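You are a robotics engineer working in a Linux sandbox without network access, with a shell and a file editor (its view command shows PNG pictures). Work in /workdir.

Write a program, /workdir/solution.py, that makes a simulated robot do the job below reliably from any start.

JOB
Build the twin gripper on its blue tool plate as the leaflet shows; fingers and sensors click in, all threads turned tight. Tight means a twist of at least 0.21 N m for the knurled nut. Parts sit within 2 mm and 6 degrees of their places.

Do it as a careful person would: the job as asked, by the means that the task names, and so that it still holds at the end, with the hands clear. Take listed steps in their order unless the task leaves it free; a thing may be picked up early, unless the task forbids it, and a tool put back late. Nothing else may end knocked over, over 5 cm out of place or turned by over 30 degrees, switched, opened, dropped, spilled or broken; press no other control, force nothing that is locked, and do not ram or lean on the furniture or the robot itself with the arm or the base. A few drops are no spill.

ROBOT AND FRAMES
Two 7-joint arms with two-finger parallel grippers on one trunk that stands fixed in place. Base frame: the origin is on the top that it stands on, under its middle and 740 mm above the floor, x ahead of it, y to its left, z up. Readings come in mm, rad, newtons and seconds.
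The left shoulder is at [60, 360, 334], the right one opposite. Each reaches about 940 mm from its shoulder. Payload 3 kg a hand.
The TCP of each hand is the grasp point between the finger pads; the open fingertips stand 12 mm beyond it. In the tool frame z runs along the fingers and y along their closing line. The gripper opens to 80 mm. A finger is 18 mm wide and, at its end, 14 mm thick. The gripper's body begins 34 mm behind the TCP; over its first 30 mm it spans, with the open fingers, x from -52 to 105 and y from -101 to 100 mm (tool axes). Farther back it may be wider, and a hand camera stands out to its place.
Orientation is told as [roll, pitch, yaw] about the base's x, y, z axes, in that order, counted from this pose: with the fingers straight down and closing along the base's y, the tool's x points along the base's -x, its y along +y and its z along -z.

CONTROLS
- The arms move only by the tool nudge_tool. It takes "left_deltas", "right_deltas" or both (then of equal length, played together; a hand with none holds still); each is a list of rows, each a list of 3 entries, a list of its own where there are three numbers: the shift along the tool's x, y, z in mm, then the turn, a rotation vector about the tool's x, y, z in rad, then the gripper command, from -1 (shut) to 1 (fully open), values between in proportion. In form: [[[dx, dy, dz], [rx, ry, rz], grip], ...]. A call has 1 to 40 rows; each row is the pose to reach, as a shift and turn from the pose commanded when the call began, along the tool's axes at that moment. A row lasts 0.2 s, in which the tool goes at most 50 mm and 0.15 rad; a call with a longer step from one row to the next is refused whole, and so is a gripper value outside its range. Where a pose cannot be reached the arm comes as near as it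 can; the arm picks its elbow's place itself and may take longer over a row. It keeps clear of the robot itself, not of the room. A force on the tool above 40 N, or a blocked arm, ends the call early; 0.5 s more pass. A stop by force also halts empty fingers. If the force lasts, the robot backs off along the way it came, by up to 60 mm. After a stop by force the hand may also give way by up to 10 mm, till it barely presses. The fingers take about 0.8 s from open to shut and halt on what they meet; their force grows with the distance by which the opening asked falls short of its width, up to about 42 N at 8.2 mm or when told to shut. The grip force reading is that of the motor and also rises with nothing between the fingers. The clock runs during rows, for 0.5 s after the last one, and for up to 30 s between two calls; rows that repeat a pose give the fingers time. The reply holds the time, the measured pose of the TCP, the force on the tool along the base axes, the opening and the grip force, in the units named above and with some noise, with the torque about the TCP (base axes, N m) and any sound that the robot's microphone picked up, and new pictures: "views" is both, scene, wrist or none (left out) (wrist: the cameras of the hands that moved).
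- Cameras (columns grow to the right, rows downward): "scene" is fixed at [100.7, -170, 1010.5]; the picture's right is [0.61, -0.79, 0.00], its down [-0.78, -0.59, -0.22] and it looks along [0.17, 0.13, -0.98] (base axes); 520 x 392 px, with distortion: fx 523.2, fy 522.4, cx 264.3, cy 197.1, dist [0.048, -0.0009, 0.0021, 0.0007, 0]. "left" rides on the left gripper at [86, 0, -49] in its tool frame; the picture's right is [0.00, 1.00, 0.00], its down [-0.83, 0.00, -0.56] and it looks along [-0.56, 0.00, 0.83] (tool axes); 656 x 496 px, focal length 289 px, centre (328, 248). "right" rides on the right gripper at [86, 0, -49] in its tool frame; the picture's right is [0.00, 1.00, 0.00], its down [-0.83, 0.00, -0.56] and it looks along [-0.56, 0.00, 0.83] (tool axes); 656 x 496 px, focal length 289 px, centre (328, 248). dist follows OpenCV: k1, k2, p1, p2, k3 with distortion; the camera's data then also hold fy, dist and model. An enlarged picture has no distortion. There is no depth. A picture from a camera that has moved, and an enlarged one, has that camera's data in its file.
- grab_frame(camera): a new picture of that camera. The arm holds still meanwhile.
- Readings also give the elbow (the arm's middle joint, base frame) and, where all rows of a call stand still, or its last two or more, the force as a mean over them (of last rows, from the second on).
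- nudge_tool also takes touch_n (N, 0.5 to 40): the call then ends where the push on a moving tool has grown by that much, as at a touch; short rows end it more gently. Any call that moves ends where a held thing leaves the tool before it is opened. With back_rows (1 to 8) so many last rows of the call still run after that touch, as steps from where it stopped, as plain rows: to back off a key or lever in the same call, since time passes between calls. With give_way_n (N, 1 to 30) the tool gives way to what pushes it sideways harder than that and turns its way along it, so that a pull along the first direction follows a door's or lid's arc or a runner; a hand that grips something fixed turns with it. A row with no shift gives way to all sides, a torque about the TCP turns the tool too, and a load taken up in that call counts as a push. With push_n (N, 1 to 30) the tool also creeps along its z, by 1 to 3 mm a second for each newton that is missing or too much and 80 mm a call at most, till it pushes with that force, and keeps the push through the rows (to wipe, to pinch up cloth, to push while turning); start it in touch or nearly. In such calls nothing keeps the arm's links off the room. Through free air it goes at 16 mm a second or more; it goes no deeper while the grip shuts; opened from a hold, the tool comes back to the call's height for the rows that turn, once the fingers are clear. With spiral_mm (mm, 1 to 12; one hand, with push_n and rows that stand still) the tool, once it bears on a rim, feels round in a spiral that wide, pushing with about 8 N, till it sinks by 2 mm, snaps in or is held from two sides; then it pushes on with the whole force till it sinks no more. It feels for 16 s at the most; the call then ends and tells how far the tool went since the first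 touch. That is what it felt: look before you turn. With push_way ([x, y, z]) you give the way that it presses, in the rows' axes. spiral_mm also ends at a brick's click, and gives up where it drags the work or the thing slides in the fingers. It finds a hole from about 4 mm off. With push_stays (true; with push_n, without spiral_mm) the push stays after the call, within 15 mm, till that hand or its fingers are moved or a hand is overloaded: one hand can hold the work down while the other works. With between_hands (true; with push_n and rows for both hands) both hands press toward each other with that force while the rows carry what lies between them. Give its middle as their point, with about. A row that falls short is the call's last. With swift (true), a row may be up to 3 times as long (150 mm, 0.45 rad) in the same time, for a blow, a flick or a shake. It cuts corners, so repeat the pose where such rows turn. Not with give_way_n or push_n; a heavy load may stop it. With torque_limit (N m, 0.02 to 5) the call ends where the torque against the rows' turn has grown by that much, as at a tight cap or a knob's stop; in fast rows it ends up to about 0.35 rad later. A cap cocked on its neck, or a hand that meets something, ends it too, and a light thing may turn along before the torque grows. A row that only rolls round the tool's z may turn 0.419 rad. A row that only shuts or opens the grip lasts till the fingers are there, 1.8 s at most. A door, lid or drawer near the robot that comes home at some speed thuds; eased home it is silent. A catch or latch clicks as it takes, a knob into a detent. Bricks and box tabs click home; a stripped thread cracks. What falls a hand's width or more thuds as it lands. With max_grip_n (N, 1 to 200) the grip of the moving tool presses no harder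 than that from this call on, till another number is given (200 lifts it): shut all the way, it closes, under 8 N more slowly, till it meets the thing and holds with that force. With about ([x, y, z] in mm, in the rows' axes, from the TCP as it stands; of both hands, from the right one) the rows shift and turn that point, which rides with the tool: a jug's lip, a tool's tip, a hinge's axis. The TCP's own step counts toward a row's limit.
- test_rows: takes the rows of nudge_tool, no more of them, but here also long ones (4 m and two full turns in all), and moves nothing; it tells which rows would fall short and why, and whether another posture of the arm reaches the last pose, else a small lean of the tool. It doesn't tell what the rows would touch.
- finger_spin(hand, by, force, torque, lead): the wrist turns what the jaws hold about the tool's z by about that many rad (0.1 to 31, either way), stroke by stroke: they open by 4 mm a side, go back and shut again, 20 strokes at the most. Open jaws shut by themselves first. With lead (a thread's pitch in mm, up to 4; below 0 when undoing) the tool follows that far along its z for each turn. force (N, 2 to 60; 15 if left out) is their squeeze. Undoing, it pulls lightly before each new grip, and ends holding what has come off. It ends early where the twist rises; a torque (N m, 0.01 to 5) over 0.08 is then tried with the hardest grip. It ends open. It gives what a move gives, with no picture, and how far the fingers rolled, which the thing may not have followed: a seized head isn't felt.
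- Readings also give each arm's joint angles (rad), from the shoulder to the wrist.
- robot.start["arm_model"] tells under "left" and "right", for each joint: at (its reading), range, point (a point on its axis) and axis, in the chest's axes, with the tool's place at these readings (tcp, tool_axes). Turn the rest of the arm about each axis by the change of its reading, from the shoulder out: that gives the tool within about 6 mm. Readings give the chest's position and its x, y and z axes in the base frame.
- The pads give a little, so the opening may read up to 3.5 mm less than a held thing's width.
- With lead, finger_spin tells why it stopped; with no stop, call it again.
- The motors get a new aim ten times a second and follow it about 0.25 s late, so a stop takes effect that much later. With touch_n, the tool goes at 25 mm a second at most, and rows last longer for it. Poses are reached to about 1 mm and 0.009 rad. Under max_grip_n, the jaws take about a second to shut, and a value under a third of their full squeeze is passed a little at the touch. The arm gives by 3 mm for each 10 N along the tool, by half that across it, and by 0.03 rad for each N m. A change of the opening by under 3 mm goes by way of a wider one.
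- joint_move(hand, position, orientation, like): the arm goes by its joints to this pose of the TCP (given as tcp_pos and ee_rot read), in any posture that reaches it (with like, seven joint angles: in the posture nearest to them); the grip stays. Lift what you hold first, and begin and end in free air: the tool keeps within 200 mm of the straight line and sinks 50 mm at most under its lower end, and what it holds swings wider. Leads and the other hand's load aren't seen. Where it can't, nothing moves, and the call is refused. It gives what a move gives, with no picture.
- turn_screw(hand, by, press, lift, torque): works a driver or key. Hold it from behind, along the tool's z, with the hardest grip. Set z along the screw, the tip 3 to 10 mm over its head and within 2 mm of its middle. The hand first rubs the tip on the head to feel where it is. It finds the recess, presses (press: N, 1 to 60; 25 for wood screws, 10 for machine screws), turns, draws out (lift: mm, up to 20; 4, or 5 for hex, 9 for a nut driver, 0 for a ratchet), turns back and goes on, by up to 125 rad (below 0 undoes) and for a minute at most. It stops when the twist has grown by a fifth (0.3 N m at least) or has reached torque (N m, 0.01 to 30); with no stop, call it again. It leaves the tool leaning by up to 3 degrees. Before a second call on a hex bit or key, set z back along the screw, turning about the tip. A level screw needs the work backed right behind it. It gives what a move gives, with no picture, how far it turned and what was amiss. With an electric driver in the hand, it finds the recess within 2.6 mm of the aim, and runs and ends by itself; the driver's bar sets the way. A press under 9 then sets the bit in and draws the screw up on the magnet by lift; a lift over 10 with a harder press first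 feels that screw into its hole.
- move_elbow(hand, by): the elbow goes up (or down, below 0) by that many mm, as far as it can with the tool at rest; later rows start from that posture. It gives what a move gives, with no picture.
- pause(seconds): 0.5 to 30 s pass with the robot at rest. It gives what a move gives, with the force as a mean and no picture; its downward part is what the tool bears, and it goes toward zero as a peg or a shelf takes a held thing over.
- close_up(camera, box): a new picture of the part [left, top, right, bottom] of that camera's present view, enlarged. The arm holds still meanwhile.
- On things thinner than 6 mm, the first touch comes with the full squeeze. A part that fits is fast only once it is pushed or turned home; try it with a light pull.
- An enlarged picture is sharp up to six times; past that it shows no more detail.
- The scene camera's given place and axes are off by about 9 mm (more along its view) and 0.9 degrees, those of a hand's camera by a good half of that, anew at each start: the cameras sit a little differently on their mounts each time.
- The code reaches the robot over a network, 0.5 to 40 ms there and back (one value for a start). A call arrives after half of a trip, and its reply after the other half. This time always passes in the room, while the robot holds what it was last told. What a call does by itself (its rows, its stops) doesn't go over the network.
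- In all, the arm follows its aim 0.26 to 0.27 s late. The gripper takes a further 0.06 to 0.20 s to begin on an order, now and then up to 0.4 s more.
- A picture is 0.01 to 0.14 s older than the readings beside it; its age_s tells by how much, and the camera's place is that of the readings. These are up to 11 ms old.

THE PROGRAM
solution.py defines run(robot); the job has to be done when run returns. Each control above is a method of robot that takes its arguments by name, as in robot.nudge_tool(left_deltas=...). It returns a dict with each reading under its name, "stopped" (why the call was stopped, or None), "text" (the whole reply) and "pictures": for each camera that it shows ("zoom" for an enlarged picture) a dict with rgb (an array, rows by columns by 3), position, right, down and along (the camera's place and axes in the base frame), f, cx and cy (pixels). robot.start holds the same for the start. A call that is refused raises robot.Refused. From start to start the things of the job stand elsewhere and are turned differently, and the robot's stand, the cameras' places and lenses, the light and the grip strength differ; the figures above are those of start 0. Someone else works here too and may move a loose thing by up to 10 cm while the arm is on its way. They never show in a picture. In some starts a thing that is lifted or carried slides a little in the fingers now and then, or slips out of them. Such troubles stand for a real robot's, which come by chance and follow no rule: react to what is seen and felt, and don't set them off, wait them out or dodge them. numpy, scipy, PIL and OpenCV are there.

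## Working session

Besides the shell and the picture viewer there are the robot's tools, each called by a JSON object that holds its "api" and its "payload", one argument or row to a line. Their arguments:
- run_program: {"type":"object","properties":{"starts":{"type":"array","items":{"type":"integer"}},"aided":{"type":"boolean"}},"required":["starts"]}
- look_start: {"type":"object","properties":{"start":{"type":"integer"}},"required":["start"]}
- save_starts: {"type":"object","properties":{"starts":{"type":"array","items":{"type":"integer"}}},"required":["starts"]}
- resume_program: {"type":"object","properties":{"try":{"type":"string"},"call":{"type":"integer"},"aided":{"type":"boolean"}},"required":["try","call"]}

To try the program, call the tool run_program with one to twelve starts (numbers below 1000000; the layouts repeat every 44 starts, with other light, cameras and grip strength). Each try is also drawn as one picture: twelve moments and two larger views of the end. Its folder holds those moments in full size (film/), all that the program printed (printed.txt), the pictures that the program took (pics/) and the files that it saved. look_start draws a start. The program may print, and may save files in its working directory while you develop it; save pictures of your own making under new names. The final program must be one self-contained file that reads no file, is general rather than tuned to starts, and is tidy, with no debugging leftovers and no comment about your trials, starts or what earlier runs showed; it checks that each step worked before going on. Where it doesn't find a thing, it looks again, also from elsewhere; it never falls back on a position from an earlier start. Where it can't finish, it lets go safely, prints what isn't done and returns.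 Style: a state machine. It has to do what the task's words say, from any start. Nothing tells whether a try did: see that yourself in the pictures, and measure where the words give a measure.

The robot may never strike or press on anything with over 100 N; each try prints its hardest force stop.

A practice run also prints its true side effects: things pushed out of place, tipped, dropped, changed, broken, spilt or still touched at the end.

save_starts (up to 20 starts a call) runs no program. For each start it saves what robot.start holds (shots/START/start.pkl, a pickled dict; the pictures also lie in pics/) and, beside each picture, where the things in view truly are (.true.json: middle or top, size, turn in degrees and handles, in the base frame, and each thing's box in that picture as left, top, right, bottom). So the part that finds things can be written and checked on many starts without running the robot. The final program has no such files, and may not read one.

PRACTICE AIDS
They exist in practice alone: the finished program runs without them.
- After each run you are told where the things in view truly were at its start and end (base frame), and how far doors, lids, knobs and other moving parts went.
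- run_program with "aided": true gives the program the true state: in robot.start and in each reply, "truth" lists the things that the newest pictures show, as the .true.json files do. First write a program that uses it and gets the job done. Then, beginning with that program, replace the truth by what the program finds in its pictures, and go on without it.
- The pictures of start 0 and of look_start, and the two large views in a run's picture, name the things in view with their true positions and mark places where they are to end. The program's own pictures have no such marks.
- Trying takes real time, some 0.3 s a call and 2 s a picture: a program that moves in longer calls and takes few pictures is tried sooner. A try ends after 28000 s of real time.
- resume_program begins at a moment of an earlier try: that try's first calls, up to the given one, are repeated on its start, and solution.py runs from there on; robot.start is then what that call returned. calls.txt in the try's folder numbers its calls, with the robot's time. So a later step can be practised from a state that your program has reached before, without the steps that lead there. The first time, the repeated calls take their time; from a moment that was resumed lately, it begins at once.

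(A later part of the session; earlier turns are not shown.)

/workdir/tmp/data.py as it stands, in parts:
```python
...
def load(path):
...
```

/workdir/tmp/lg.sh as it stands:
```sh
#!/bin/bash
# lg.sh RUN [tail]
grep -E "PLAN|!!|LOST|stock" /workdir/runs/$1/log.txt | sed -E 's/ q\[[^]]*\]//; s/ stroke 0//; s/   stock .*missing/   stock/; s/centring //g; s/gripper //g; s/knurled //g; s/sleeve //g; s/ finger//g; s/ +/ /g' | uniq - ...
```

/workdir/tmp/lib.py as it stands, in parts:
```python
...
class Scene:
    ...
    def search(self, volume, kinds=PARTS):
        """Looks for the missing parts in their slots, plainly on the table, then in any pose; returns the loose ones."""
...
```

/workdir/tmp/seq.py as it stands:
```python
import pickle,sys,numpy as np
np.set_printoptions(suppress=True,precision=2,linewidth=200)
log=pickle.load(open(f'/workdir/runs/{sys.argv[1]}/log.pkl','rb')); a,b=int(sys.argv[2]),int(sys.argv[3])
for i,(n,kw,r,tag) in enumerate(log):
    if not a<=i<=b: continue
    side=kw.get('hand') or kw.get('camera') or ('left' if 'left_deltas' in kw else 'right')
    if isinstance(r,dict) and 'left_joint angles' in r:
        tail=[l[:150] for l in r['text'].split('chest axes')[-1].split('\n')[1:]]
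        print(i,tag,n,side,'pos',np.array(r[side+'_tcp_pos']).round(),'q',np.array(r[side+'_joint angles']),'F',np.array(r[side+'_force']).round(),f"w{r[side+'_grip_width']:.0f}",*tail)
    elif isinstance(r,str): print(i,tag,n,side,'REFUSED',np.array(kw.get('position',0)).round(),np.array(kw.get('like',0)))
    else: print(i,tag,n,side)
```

```bash
cd /workdir; cp -r src tmp/src032; tmp/lg.sh 032_start240 12; for s in 239 242 243 245 247 248 249 250 251 252 253; do echo "--- $s"; grep -E '!!|LOST' runs/032_start$s/log.txt | grep -v TESTDROP | grep -v "not in the fingers" | cut -c1-150; done; cat tmp/o1.txt | tail -2 | cut -c1-400
```

```text
PLAN right nut at [248. 179. 8.] up1.0 lean 0 w28 open 41 m1.00 -> the nut on the left m0.34 stroke 60 cpu 2
PLAN left nut at [129. -44. 8.] up1.0 lean 23 w28 open 41 m0.52 -> [334. 178.] m1.00 cpu 10
!! TESTDROP nut [333. 166. 95.]
!! deliver: the nut is not in thes
stock [] []
PLAN left nut at [330. 166. 8.] up1.0 lean 0 w28 open 41 m0.68 -> the nut on the right m0.36 stroke 60 cpu 6
PLAN right sensor at [415. -86. 29.] up1.0 lean 0 w14 open 27 m0.98 -> the sensor on the left m0.63 cpu 7
PLAN left sensor at [ 227. -282. 29.] up1.0 lean 0 w14 open 27 m0.90 -> the sensor on the right m0.63 cpu 3
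PLAN left flat at [ 180. -105. 26.] up1.0 lean 0 w16 open 29 m0.57 -> the flat on the left m1.00 cpu 5
PLAN right vee at [ 335. -419. 26.] up1.0 lean 30 w8 open 21 m0.36 -> the vee on the right m1.00 cpu 5
!! deliver: the vee is not in thes
10  stock ['vee'] [([529.0, -723.0, -732.0], 90), ([171.0, -313.0, 27.0], 0)]
--- 239
   LOST gripper body [ 399. -283.   29.] true [459.0, -227.0, 29.0] tilt 0
   !! deliver: stopped (right hand): the held thing left the tool; the commanded pose is now the measured one
   !! deliver: stopped (right hand): the held thing left the tool; the commanded pose is now the measured one
--- 242
   LOST vee finger [322.  10.  14.] true [338.0, -20.0, 8.0] tilt 90
--- 243
   !! deliver: stopped (left hand): the held thing left the tool; the commanded pose is now the measured one
--- 245
--- 247
   LOST gripper body [338. 293.  29.] true [285.0, 294.0, 29.0] tilt 0
--- 248
   LOST centring bush [240. 106.  10.] true [230.0, 181.0, 10.0] tilt 0
   !! grip: the fingers did not get the centring bush
   LOST knurled nut [ 410. -135.    8.] true [428.0, -91.0, 8.0] tilt 180
   !! deliver: stopped (left hand): the held thing left the tool; the commanded pose is now the measured one
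--- 249
   LOST vee finger [ 228. -101.    8.] true [230.0, -128.0, 8.0] tilt 90
--- 250
   LOST vee finger [362.  46.  26.] true [391.0, 62.0, 8.0] tilt 90
   LOST vee finger [316. 278.  26.] true [301.0, 306.0, 8.0] tilt 90
   LOST flat finger [ 184. -361.    8.] true [187.0, -371.0, 8.0] tilt 90
   LOST flat finger [ 187. -371.    8.] true [191.0, -373.0, 8.0] tilt 90
   LOST flat finger [ 192. -372.    8.] true [193.0, -374.0, 8.0] tilt 90
   LOST flat finger [ 193. -374.    8.] true [209.0, -379.0, 8.0] tilt 90
   LOST flat finger [ 209. -379.    8.] true [255.0, -398.0, 8.0] tilt 90
--- 251
   LOST centring bush [424. 188.  10.] true [423.0, 187.0, 10.0] tilt 0
   LOST centring bush [334.  16.   6.] true [343.0, 28.0, 6.0] tilt 90
   LOST centring bush [440. 202.  10.] true [439.0, 203.0, 10.0] tilt 180
   !! insert: the vee finger does not go in
   !! insert: the vee finger does not go in
--- 252
   !! insert: the vee finger does not go in
--- 253
   !! insert: the vee finger does not go in
36 20s/2s/5s lbus:69/42|21 lbus:58/42|11 lbod:89/96|11 lbod:14/84|13 rnut:100/36s60|221 DRAG[-22.  -1.] rnut:33/32s60|221 lsenL30:61/63|322 rsenL30:44/44|211 lvee:66/100|221 lfla:53/100|11 lflaL30:50/32|12 lvee>standL37:21/100|22 lvee:83/32|11
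43 58s/28s/5s lbus:70/42|21 rbus:69/11|212 lbod:80/96|221 lbodL30:72/45|12 lnut:100/36s60|11 DRAG[17. 36.] lnut:29/44s60|23 lsen:100/63|22 rsenL30:75/63|212 lfla:97/91|121 rflaL30:36/83|211 rveeL45:42/32|11 rvee>standL52:15/100|11 lveeL15:57/32|132
```

```bash
cd /workdir/tmp; grep -n -A7 "PLAN right vee" ../runs/032_start240/log.txt | cut -c1-170; n=$(grep -A4 "PLAN right vee" ../runs/032_start240/log.txt | grep "== grip" | awk '{print $4}'); python seq.py 032_start240 $n $((n+9)) | cut -c1-200; for s in 239 243; do python - <<E
import pickle
log=pickle.load(open('/workdir/runs/032_start$s/log.pkl','rb'))
for i,(n,kw,r,tag) in enumerate(log):
    if isinstance(r,dict) and r.get('stopped') and ('40' in r['stopped'] or 'force on the tool' in r['stopped']) and 'as much as' not in r['stopped']: print($s,i,n,tag,r['stopped'][:150])
E
done
```

```text
376:   PLAN right vee finger at [ 335. -419.   26.] up1.0 lean 30 w8 open 21 m0.36 q[-0.  -0.1 -0.1  2.8 -0.3  0.9 -0.2] -> the vee finger on the right m1.00 stroke 0 cpu
377-== approach call 385 t=781 real=867 cpu=112
378-== grip call 390 t=791 real=873 cpu=113
379-== deliver call 395 t=799 real=879 cpu=113
380-   !! deliver: the vee finger is not in the fingers
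381-== recover call 395 t=799 real=879 cpu=113
382-== choose call 396 t=800 real=880 cpu=113
383-== find call 396 t=800 real=880 cpu=113
390 grip nudge_tool right pos [ 341. -422.   99.] q [ 0.07  0.01 -0.18  2.76 -0.29  0.87 -0.21] F [-0.  0.  1.] w21
391 grip nudge_tool right pos [ 340. -423.   49.] q [ 0.06  0.19 -0.18  2.74 -0.29  0.71 -0.18] F [1. 0. 0.] w21
392 grip nudge_tool right pos [ 340. -423.   48.] q [ 0.06  0.19 -0.18  2.74 -0.29  0.71 -0.18] F [-0.  0. -0.] w7
393 grip nudge_tool right pos [ 339. -422.   58.] q [ 0.06  0.16 -0.18  2.74 -0.29  0.74 -0.19] F [ 0. -0.  0.] w7
394 grip nudge_tool right pos [ 341. -422.  125.] q [ 0.07 -0.07 -0.18  2.76 -0.28  0.95 -0.22] F [ 1.  0. -1.] w0
395 recover pause right pos [ 340. -422.  125.] q [ 0.06 -0.07 -0.18  2.76 -0.28  0.95 -0.22] F [-0. -0.  0.] w0 heard: thud, thud
396 find nudge_tool right pos [ 340. -422.  125.] q [ 0.06 -0.07 -0.18  2.76 -0.28  0.95 -0.22] F [ 1. -0.  1.] w0 stopped in row 1 (right hand): the held thing left the tool; the commanded pose is no
397 find joint_move right pos [ 331. -422.  216.] q [-0.17 -0.46 -0.02  2.82 -0.08  1.12 -0.14] F [ 0. -0. -1.] w0
398 find close_up right
399 find joint_move right pos [ 470. -422.  172.] q [-0.04 -0.   -0.09  2.49 -0.04  0.9  -3.25] F [-0.  1.  0.] w0
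239 288 nudge_tool insert stopped in row 23 (right hand): the force on the tool passed its limit at 40 N (the readings are from after the stop); the commanded pose is now the m
243 129 nudge_tool grip stopped in row 1 (left hand): the force on the tool passed its limit at 40 N (the readings are from after the stop); the commanded pose is now the mea
```

```bash
cd /workdir/tmp; cat > t77.py <<'E'
import glob,re,collections
N=collections.Counter();S=collections.Counter()
for f in sorted(glob.glob('/workdir/runs/0[2-9][0-9]_*/log.txt')):
    if int(f.split('/')[3][:3])<26: continue
    key=None;test=False
    for l in open(f):
        m=re.search(r'PLAN \w+ (.*?) at .*up(\S+) lean (\d+) w(\d+) ',l)
        if m: key=(m[1].replace(' finger','').split()[-1].replace('vee','fing').replace('flat','fing'),'up' if abs(float(m[2]))>.9 else 'lie',m[4],'0' if m[3]=='0' else '+'); test=False
        if l.startswith('== deliver') and key: N[key]+=1
        if 'TESTDROP' in l: test=True
        if '!!' in l and ('not in the fingers' in l or 'left the tool' in l) and not test: S[key]+=1
for k in sorted(N): print(k,S[k],'/',N[k],end='; ')
E
python t77.py; echo; grep -B14 -A6 "passed its limit" ../runs/032_start239/log.txt | cut -c1-150 | tail -32;  grep -B8 -A4 "passed its limit" ../runs/032_start243/log.txt | cut -c1-170
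```

```text
('body', 'lie', '28', '+') 0 / 3; ('body', 'lie', '46', '+') 0 / 2; ('body', 'lie', '46', '0') 0 / 1; ('body', 'up', '28', '+') 0 / 10; ('body', 'up', '28', '0') 0 / 38; ('body', 'up', '46', '+') 0 / 7; ('body', 'up', '46', '0') 0 / 33; ('bush', 'lie', '12', '+') 3 / 22; ('bush', 'lie', '19', '+') 1 / 5; ('bush', 'up', '12', '+') 2 / 12; ('bush', 'up', '12', '0') 8 / 89; ('fing', 'lie', '16', '+') 0 / 26; ('fing', 'lie', '53', '+') 1 / 3; ('fing', 'lie', '8', '+') 0 / 24; ('fing', 'up', '16', '+') 0 / 52; ('fing', 'up', '16', '0') 1 / 179; ('fing', 'up', '8', '+') 1 / 22; ('fing', 'up', '8', '0') 1 / 11; ('nut', 'lie', '28', '+') 0 / 1; ('nut', 'up', '28', '+') 2 / 10; ('nut', 'up', '28', '0') 3 / 83; ('sensor', 'lie', '14', '+') 0 / 13; ('sensor', 'lie', '58', '+') 0 / 1; ('sensor', 'up', '14', '+') 0 / 17; ('sensor', 'up', '14', '0') 1 / 62; 
```

```bash
cd /workdir/tmp; cat > t78.py <<'E'
import glob,re,collections,numpy as np
out=collections.defaultdict(list)
for f in sorted(glob.glob('/workdir/runs/0[2-9][0-9]_*/log.txt')):
    if int(f.split('/')[3][:3])<26: continue
    key=None;test=False;n=0;ev=[];done=False
    for l in open(f):
        m=re.search(r'PLAN \w+ (.*?) at .*up(\S+) lean (\d+) w(\d+) ',l)
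        if m: key=m[1].replace(' finger','').split()[-1][:3]; test=False; done=False
        if l.startswith('== grip'): n+=1
        m=re.search(r'hold \[(.*?)\]',l)
        if m and not done:
            v=np.array(m[1].split(),float)
            if abs(v[2])>2: ev.append(f'{n}:{key}{v[2]:.0f}'); done=True
        if 'TESTDROP' in l: test=True
        if '!!' in l and ('not in the fingers' in l or 'left the tool' in l) and not test: ev.append(f'{n}:{key}OUT')
    if n>5: print(f.split('/')[3][9:],f'({n})',*ev,end=' | ')
E
python t78.py; echo; python seq.py 032_start239 286 290 | cut -c1-150; grep -A12 "call 28[3-7] " ../runs/032_start239/log.txt | cut -c1-140 | head -20;  python seq.py 032_start243 126 132 | cut -c1-190; grep -B3 "== grip call 12[6-9]" ../runs/032_start243/log.txt | cut -c1-170
```

```text
1 (14) 5:nutOUT | 14 (20) | 16 (11) | 21 (12) | 24 (21) 2:busOUT 4:busOUT 5:busOUT 7:busOUT | 26 (15) | 3 (17) | 5 (19) 2:busOUT 4:busOUT 10:nut2 19:vee-2 | 9 (14) | 100 (14) 1:busOUT | 104 (14) 11:fla2 | 109 (15) | 118 (12) | 126 (6) | 130 (19) 10:flaOUT 13:vee5 15:fla3 18:vee2 | 89 (20) 5:nut3 13:flaOUT 16:veeOUT | 92 (20) 6:bod6 9:nutOUT 13:fla2 17:fla5 | 95 (15) | 176 (17) | 178 (18) 3:busOUT 7:bod5 13:sen10 | 182 (16) | 184 (6) 6:nutOUT | 186 (14) 12:fla8 | 187 (22) | 194 (18) | 239 (22) 1:busOUT 8:busOUT 10:bod4 11:bod5 15:senOUT | 240 (12) 4:bod5 12:veeOUT | 242 (19) 18:vee3 | 243 (20) 2:busOUT | 245 (20) | 247 (17) 1:bus-2 6:bus5 9:bod9 | 248 (19) 9:nutOUT 10:nutOUT | 249 (16) | 250 (22) | 251 (24) 2:busOUT 20:vee8 | 252 (19) 5:bod4 | 253 (16) 14:vee5 | 
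286 insert grab_frame right
287 insert nudge_tool right pos [ 353. -452.   90.] q [-1.09 -0.11  0.9   3.    0.4   0.22 -2.08] F [ 1.  1. -3.] w22
288 insert nudge_tool right pos [ 354. -451.   72.] q [-1.25  0.03  0.9   2.99 -0.14  0.13 -1.72] F [-1.  2.  3.] w22 stops so far: 1, the hardest at 
289 release nudge_tool right pos [ 353. -452.   73.] q [-1.26  0.01  0.93  3.   -0.07  0.13 -1.77] F [ 0. -0. -3.] w22 stops so far: 1, the hardest at
290 release nudge_tool right pos [ 354. -451.   73.] q [-1.26  0.02  0.93  3.   -0.07  0.13 -1.76] F [-1. -1. -1.] w35 stops so far: 1, the hardest at
== insert call 286 t=633 real=1031 cpu=259
      hold [-0.3 -0.1 11.  -0.1  0.1  0. ] s=0.89 true-est [-0.  -1.2 -0.5] tilt 0
      plate d [-0.3 -0.6] -0.1 r=0.95
   mv#287  part-place [ 0.4 -0.4 18.1] F [ 0.7  0.8 -2.7] w21.9 sq31 
   mv#288 touch18 part-place [1.2 0.4 0.3] F [-1.2  2.1  3.4] w21.9 sq31 row 23 (right): the force on the tool passed its l
== release call 289 t=639 real=1043 cpu=259
   mv#289  part-place [ 0.3 -0.1  1.3] F [ 0.  -0.4 -2.6] w21.9 sq31 
   mv#290  part-place [1.2 0.6 1.4] F [-1.  -0.7 -0.9] w35.0 sq0 
   mv#291  tool [ -0.4  -1.1 -67.9   0.3  -0.1   0.1] F [-0.2  1.1  0.1] w35.0 sq0 
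== check call 292 t=644 real=1047 cpu=259
      plate d [-0.2 -0.3] -0.0 r=0.93
      seated gripper body dz 0.07 r=0.93 true [12.0, 70.0] yaw 86.0 off 1
== choose call 293 t=644 real=1048 cpu=259
126 approach grab_frame left
127 grip nudge_tool left pos [446. 142.  74.] q [ 0.53  0.25 -0.01  2.57  0.    0.33 -0.8 ] F [-0.  0. -0.] w24
128 grip nudge_tool left pos [446. 142.  24.] q [ 0.52  0.41 -0.    2.54  0.    0.21 -0.8 ] F [ 1. -0. -1.] w24
129 grip nudge_tool left pos [447. 141.  27.] q [ 0.52  0.4  -0.    2.54  0.    0.22 -0.79] F [0. 0. 3.] w10 stops so far: 1, the hardest at 40 N stopped in row 1 (left hand): the force on t
130 grip nudge_tool left pos [446. 141.  36.] q [ 0.52  0.37 -0.    2.54  0.    0.24 -0.79] F [ 0.  0. -1.] w10 stops so far: 1, the hardest at 40 N
131 grip nudge_tool left pos [446. 141. 101.] q [ 0.51  0.17  0.    2.58 -0.01  0.4  -0.79] F [ 1.  0. -0.] w10 stops so far: 1, the hardest at 40 N
132 deliver joint_move left pos [301. -61. 103.] q [ 1.04  0.24  0.01  2.45 -0.01  0.44  0.92] F [-1. -0. -0.] w10 stops so far: 1, the hardest at 40 N
== choose call 121 t=244 real=366 cpu=65
   PLAN left centring bush at [446. 141.  10.] up1.0 lean 0 w12 open 25 m0.70 q[ 0.5  0.2 -0.   2.6 -0.   0.4 -0.8] -> the centring bush on the right m0.42 stroke 0 cpu 6
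== approach call 121 t=244 real=372 cpu=68
== grip call 127 t=256 real=379 cpu=68
```

```bash
cd /workdir; ls; wc -l src/*.py
```

```text
build.py
dev_log.py
dev_record.py
exp24.py
exp25.py
exp27.py
exp30.py
exp_drop.py
exp_nut.py
exp_run.py
exp_set.py
exp_survey.py
mkexp.py
pics
runs
shots
solution.py
src
start0
tmp
    88 src/a_head.py
   228 src/b_shapes.py
   206 src/c_vision.py
   192 src/d_space.py
   260 src/e_arm.py
   145 src/f_search.py
   278 src/g_scene.py
   450 src/h_plan.py
   543 src/i_build.py
  2390 total
```

```bash
cd /workdir; cat src/a_head.py; sed -n 1,290p src/i_build.py
```

```text
"""Builds the twin gripper on its tool plate.

The hand cameras survey the mat and are calibrated on the plate. A state machine then fetches
one part after the other, fits it by sight and touch, and checks it before it goes on.
Lengths are in mm, angles in rad, and a pose is a 4 x 4 matrix in the base frame.
"""
import contextlib
import functools
import itertools
from dataclasses import dataclass

import cv2
import numpy as np
from scipy import ndimage
from scipy.sparse import csgraph
from scipy.spatial.transform import Rotation


# ---------------------------------------------------------------- poses

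X, Y, Z = np.eye(3)
NO_POINTS = np.zeros((0, 3))
DOWN = np.diag([-1.0, 1.0, -1.0, 1.0])  # the tool with its fingers straight down


def shift(x=0.0, y=0.0, z=0.0):
    pose = np.eye(4)
    pose[:3, 3] = x, y, z
    return pose


def turn(vector):
    pose = np.eye(4)
    pose[:3, :3] = cv2.Rodrigues(np.array(vector, float))[0]
    return pose


def turned(point, angle):
    """The pose that turns things about the vertical through a point."""
    return shift(*point) @ turn(angle * Z) @ shift(*-point)


def twist(six):
    """The pose made of a shift and a rotation vector."""
    return shift(*six[:3]) @ turn(six[3:])


def untwist(pose):
    return np.r_[pose[:3, 3], Rotation.from_matrix(pose[:3, :3]).as_rotvec()]


def inverse(pose):
    return np.linalg.inv(pose)


def carry(pose, points):
    """Points given in a frame, in the frame that holds its pose (or each of its poses)."""
    return np.asarray(points) @ np.swapaxes(pose[..., :3, :3], -1, -2) + pose[..., None, :3, 3]


def cross(a, b):
    return a[..., [1, 2, 0]] * b[..., [2, 0, 1]] - a[..., [2, 0, 1]] * b[..., [1, 2, 0]]


def unit(vectors):
    return vectors / np.maximum(np.linalg.norm(vectors, axis=-1, keepdims=True), 1e-9)


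def distance(a, b):
    """How far two poses are apart, seen from above."""
    return float(np.linalg.norm(a[:2, 3] - b[:2, 3]))


def spread(low, high, step):
    """Evenly spaced values from low to high, at most a step apart."""
    return np.linspace(low, high, int(np.ceil(abs(high - low) / step)) + 1)


def circle(count):
    return np.linspace(0, 2 * np.pi, count, endpoint=False)


class Trouble(Exception):
    """A step did not go as planned."""


class NoWay(Trouble):
    """An arm cannot get to where it should go."""


# ---------------------------------------------------------------- the job

class Builder:
    """The state machine: each state is a method that returns the next state."""
    LOOKOUTS = {'left': ((450, 20), (450, 230), (250, 330), (220, 160), (170, 20)),
                'right': ((220, -170), (450, -190), (450, -400), (270, -360), (430, -620), (220, -640))}
    CLICK = 26.0               # N, the push that takes a sensor or a finger home
    TIGHT = (0.3, 0.26, 0.23)  # N m, the twists to try for a nut
    SEATED = 1.5               # how far above its seat a part may seem to be
    SEEN = 0.5                 # the rating from which a part counts as being in its slot
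    MOST_TROUBLES, MOST_MOVES, MOST_SEARCHES = 40, 70, 8

    def __init__(self, robot):
        left, right = self.arms = Arm(robot, 'left'), Arm(robot, 'right')
        left.other, right.other = right, left
        self.scene = Scene()
        self.planner = Planner(self.scene, [])
        self.arm = right
        self.views, self.unsure = [], []
        self.pick = self.place = None
        self.held = self.gripped = None  # the held part's pose in the tool frame, now and when it was taken
        self.troubles = self.moves = self.searches = self.inspections = self.tries = self.stops = 0

    def run(self):
        state = self.begin
        while state:
            state = self.step(state)

    def step(self, state):
        try:
            return state()
        except Trouble as trouble:
            self.troubles += 1
            print(f'{state.__name__}: {trouble}')
            if state in (self.approach, self.grip):
                self.scene.mishaps.append(self.pick.thing.middle)
            return self.recover if self.troubles < self.MOST_TROUBLES else self.give_up

    # -- helpers

    def use(self, arm, relief):
        """Makes room for an arm by parking the other one."""
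        with contextlib.suppress(NoWay):
            arm.other.park(relief)
        self.arm = arm

    def visit(self, arm, options, relief):
        """Goes to the first of some viewpoints that has a free way; returns that one or None."""
        for option in options[:4]:
            with contextlib.suppress(NoWay):
                arm.travel(option[1], relief)
                return option
        return None

    def overview(self, arms):
        """Pictures of the whole mat from above."""
        views, relief = [], self.scene.cover(125)
        offset = 45 * np.array([np.cos(2.4 * self.searches), np.sin(2.4 * self.searches)]) * (self.searches > 0)
        for arm in arms:
            self.use(arm, relief)
            for lookout in self.LOOKOUTS[arm.side]:
                if lookout[1] < -450:  # only if the mat goes on that far
                    if Volume(views, np.subtract(lookout, 50), np.add(lookout, 50)).paint('mat', 0).mean() < 0.15:
                        continue
                options = self.planner.viewpoints(arm, (*(lookout + offset), 0), relief, (0,), (360,))
                options.sort(key=lambda option: 0.12 * abs(option[1] - arm.joints).max() - option[0])
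                if self.visit(arm, options, relief):
                    views.append(arm.look(past_load=True))
        return views

    def look_round(self, arm, target, ranges, span):
        """Pictures of a place from sides that differ as much as the arm allows; each takes in the given span."""
        relief = self.scene.cover(125)
        self.use(arm, relief)
        options = self.planner.viewpoints(arm, target, relief, (0.25, 0.55, 0.85), ranges)
        views, yaws = [], []

        def appeal(option):
            merit, joints, yaw, length = option
            novelty = min([abs(np.sin((yaw - old) / 2)) for old in yaws], default=1.0)
            return min(merit, 0.8) * (novelty + 0.1) * ranges[0] / length - 0.02 * abs(joints - arm.joints).max()

        for _ in range(3):
            options.sort(key=appeal, reverse=True)
            option = self.visit(arm, options, relief)
            options = [other for other in (options if option else options[4:]) if other is not option]
            if option:
                yaws.append(option[2])
                views.append(arm.look(target, max(1.0, option[3] * PICTURE[1] / FOCAL / span), past_load=True))
        return views

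    def nearest_arm(self, point):
        """The arm that is to look at a point: the busy one, unless it is free and much farther off."""
        return min(self.planner.arms if self.held is None else [self.arm], key=lambda arm: (
            np.linalg.norm((arm.kinematics.shoulder - point)[:2]) - 250 * (arm is self.arm)))

    @property
    def kind(self):
        return self.pick.thing.kind

    def holding(self):
        return self.held is not None and self.arm.width > 0.5 * self.pick.grasp.width and self.arm.squeeze > 10

    def check_hold(self):
        if not self.holding():
            raise Trouble(f'the {self.kind.name} is not in the fingers')

    def close_on_part(self):
        """Goes down to the chosen part and shuts the fingers on it."""
        arm, pick = self.arm, self.pick
        goal = pick.pose @ pick.grasp.pose
        arrived = arm.move(shift(z=50) @ goal, step=20) and arm.move(goal, step=4, touch_n=6)
        if arrived:
            arm.move(opening=0, max_grip_n=200)
        if not arrived or not -4 < arm.width - pick.grasp.width < 2:
            arm.shunned.append(pick.hover)
            self.scene.lose(pick.thing)
            raise Trouble(f'the fingers did not {"get" if arrived else "reach"} the {self.kind.name}')

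    def let_go(self, gap=Planner.RELEASE):
        self.arm.ease()
        self.arm.move(opening=self.pick.grasp.width + gap, rest=1)
        self.held, self.arm.load = None, NO_POINTS

    def height(self):
        """How far the held part is above its seat."""
        return (self.arm.pose @ self.held - self.place.pose)[2, 3]

    def sight_hold(self, view):
        """Finds how the part sits in the fingers: as it was gripped, unless it has plainly slid."""
        kind = self.kind
        plumb = turn(np.arctan2(-view.tool[2, 0], -view.tool[2, 2]) * Y)

        def attempt(slid, tipped, spreads):
            def held(numbers):
                return plumb @ twist(numbers + (0, 0, slid, 0, tipped, 0)) @ inverse(plumb) @ self.gripped

            numbers = fit(kind, [view], lambda numbers, _: view.tool @ held(numbers), spreads, (2.5, 1.5, 1, 0.7))
            support = view.edge_support(kind, view.tool @ held(numbers), ())
            return support.sum() / (len(support) + 1), abs(numbers[0]), held(numbers)

        support, aside, self.held = attempt(0, 0, (1.0, 0.4, 0.05, 0.004, 0.01, 0.004))
        ways = itertools.product((1.5, 4, 7, 10, 13) + (-1.5, -4) * (self.tries > 0),
                                 (0,) if kind.rounded and self.pick.grasp.lean < 0.01 else (-0.08, 0, 0.08))
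        best = max((attempt(*way, (0.4, 0.4, 2.5, 0.004, 0.03, 0.004)) for way in ways), key=lambda result: result[0])
        if best[0] > support + (0.05 if aside < 1.3 else -0.03):
            support, _, self.held = best
        self.arm.load = carry(self.held, kind.coarse)
        return support

    def follow_holder(self, view, part):
        """Finds the plate or the stand anew, and with it the place of the part."""
        holder, before = self.place.holder, self.place.holder.pose
        self.scene.track([view], holder, [part])
        if self.scene.plate.rating == 0:
            raise Trouble('the plate is not where it was')
        seat, self.place.pose = self.place.pose, holder.pose @ inverse(before) @ self.place.pose
        if np.linalg.norm(untwist(inverse(seat) @ self.place.pose) / (12, 12, 12, 1, 1, 0.1)) > 1:
            raise Trouble(f'the {holder.kind.name} has moved')

    def sight(self):
        """Looks at the held part and at its place; returns the tool's pose that puts the one into the other."""
        self.check_hold()
        view = self.arm.look()
        self.sight_hold(view)
        self.follow_holder(view, Thing(self.kind, self.arm.pose @ self.held))
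        return self.place.pose @ inverse(self.held)

    def sight_seated(self):
        """How far the part stands above its seat, seen from here or else from higher up; None if it is not there."""
        for rise in (0, 35):
            if rise:
                self.arm.rise(rise, step=15)
            view = self.arm.look()
            self.follow_holder(view, Thing(self.kind, self.place.pose))
            seen = self.scene.in_hole(self.kind, self.place.pose, self.place.depth, [view])
            if seen.rating > self.SEEN:
                return seen.pose[2, 3] - self.place.pose[2, 3]
        self.scene.doubt = self.place.pose[:3, 3]
        if self.place.slot:
            self.place.slot.started = False
        return None

    def give_back(self, height):
        """Counts the part as loose again, standing so high above its place."""
        self.scene.loose.append(Thing(self.kind, shift(z=height) @ self.place.pose, PLAIN))
        if self.place.slot:
            self.place.slot.started = False

    # -- finding the things

    def begin(self):
        for arm in self.arms:
            arm.move(shift(430, np.clip(arm.pose[1, 3], -620, 620), max(arm.pose[2, 3], 340)) @ DOWN, opening=0)
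        return self.survey

    def survey(self):
        self.views = self.overview(self.arms)
        return self.calibrate

    def calibrate(self):
        """Finds the plate, and by it how each hand's camera sits."""
        rough = self.scene.rough_plate(self.views)
        for arm in self.arms[::-1] * 2:
            if rough is not None and arm not in self.planner.arms:
                views = self.look_round(arm, carry(rough, [12 * Z])[0], (290, 380, 480), 270)
                if len(views) > 1 and self.scene.calibrate(arm, views + [v for v in self.views if v.arm is arm], rough):
                    self.planner.arms.append(arm)
        if not self.planner.arms:
            self.searches += 1
            return self.survey if self.searches < self.MOST_SEARCHES else self.finish
        return self.take_stock

    def take_stock(self):
        volume = Volume([view for view in self.views if view.arm in self.planner.arms], *Scene.AREA)
        self.scene.find_stands(volume)
        self.unsure = [thing for thing in self.scene.search(volume) if not thing.plain]
        self.scene.map_fixtures(volume)
        self.views, self.searches = [], 0
        return self.confirm

    def find(self):
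        """Looks for what is missing: first round the place in doubt, then all over the mat."""
        scene, place = self.scene, self.scene.doubt
        self.searches = 0 if place is not None else self.searches + 1
        if self.searches > self.MOST_SEARCHES:
            return self.give_up
        self.arm.rise_above(135)
        if place is not None:
            views = self.look_round(self.nearest_arm(place), place * (1, 1, 0), (300, 400), 700)
        else:
            views = self.overview(self.planner.arms if self.held is None else [self.arm])
        area = Scene.AREA if place is None else (place[:2] - 240, place[:2] + 240)
        scene.track(views)
        if scene.plate.rating == 0:
            scene.find_plate(Volume(views, *area))
        if self.held is None and scene.plate.rating > 0:
            self.unsure = [thing for thing in scene.search(Volume(views, *area, scene.relief())) if not thing.plain]
        scene.doubt = None
        return self.confirm

    def confirm(self):
        """Takes a close look at each part that was not plainly seen lying on the mat."""
        if not self.unsure:
            return self.choose
        thing = self.unsure.pop()
        views = self.look_round(self.nearest_arm(thing.middle), thing.middle, (260, 340, 430), 170)
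        if sum(view.sees([thing.middle])[0] for view in views) > 1 and thing in self.scene.loose:
            self.scene.loose.remove(thing)
            volume = Volume(views, thing.middle[:2] - 90, thing.middle[:2] + 90, self.scene.relief())
            if not self.scene.search(volume, [thing.kind]):
                self.scene.refuted.append(thing)
        return self.confirm

    # -- moving a part

    def choose(self):
        """Decides on the next move, once all that it needs is known."""
        scene, due = self.scene, self.scene.due()
        wanted = () if self.held is not None else PARTS if self.searches < 2 else [slot.kind for slot in due]
        if (scene.plate.rating == 0 or any(scene.missing(kind) > 0 for kind in wanted)
                or (scene.doubt is not None and self.held is None)):
            return self.find
        self.tries = 0
        if self.held is not None:
            self.place = self.planner.place_for(self.arm, self.pick, self.place.slot, self.held)
            return self.deliver if self.place else self.give_up
        if not due:
            return self.inspect
        self.moves += 1
        self.pick, self.place = self.planner.next_move(due)
        if not self.pick or self.moves > self.MOST_MOVES:
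            return self.finish
        return self.approach

    def approach(self):
        """Goes above the part and looks at it from there."""
        pick, relief = self.pick, self.scene.cover()
        arm, thing = pick.arm, pick.thing
        self.use(arm, relief)
        arm.move(opening=pick.opening)
        arm.travel(pick.hover, relief)
        arm.snaps = self.stops = 0
        if self.place.slot and self.place.slot.started:
            return self.screw if self.kind is NUT else self.check
        dragging = self.place.slot and self.place.slot.filled
        thing = self.scene.plate if dragging else thing
        before = thing.pose
```

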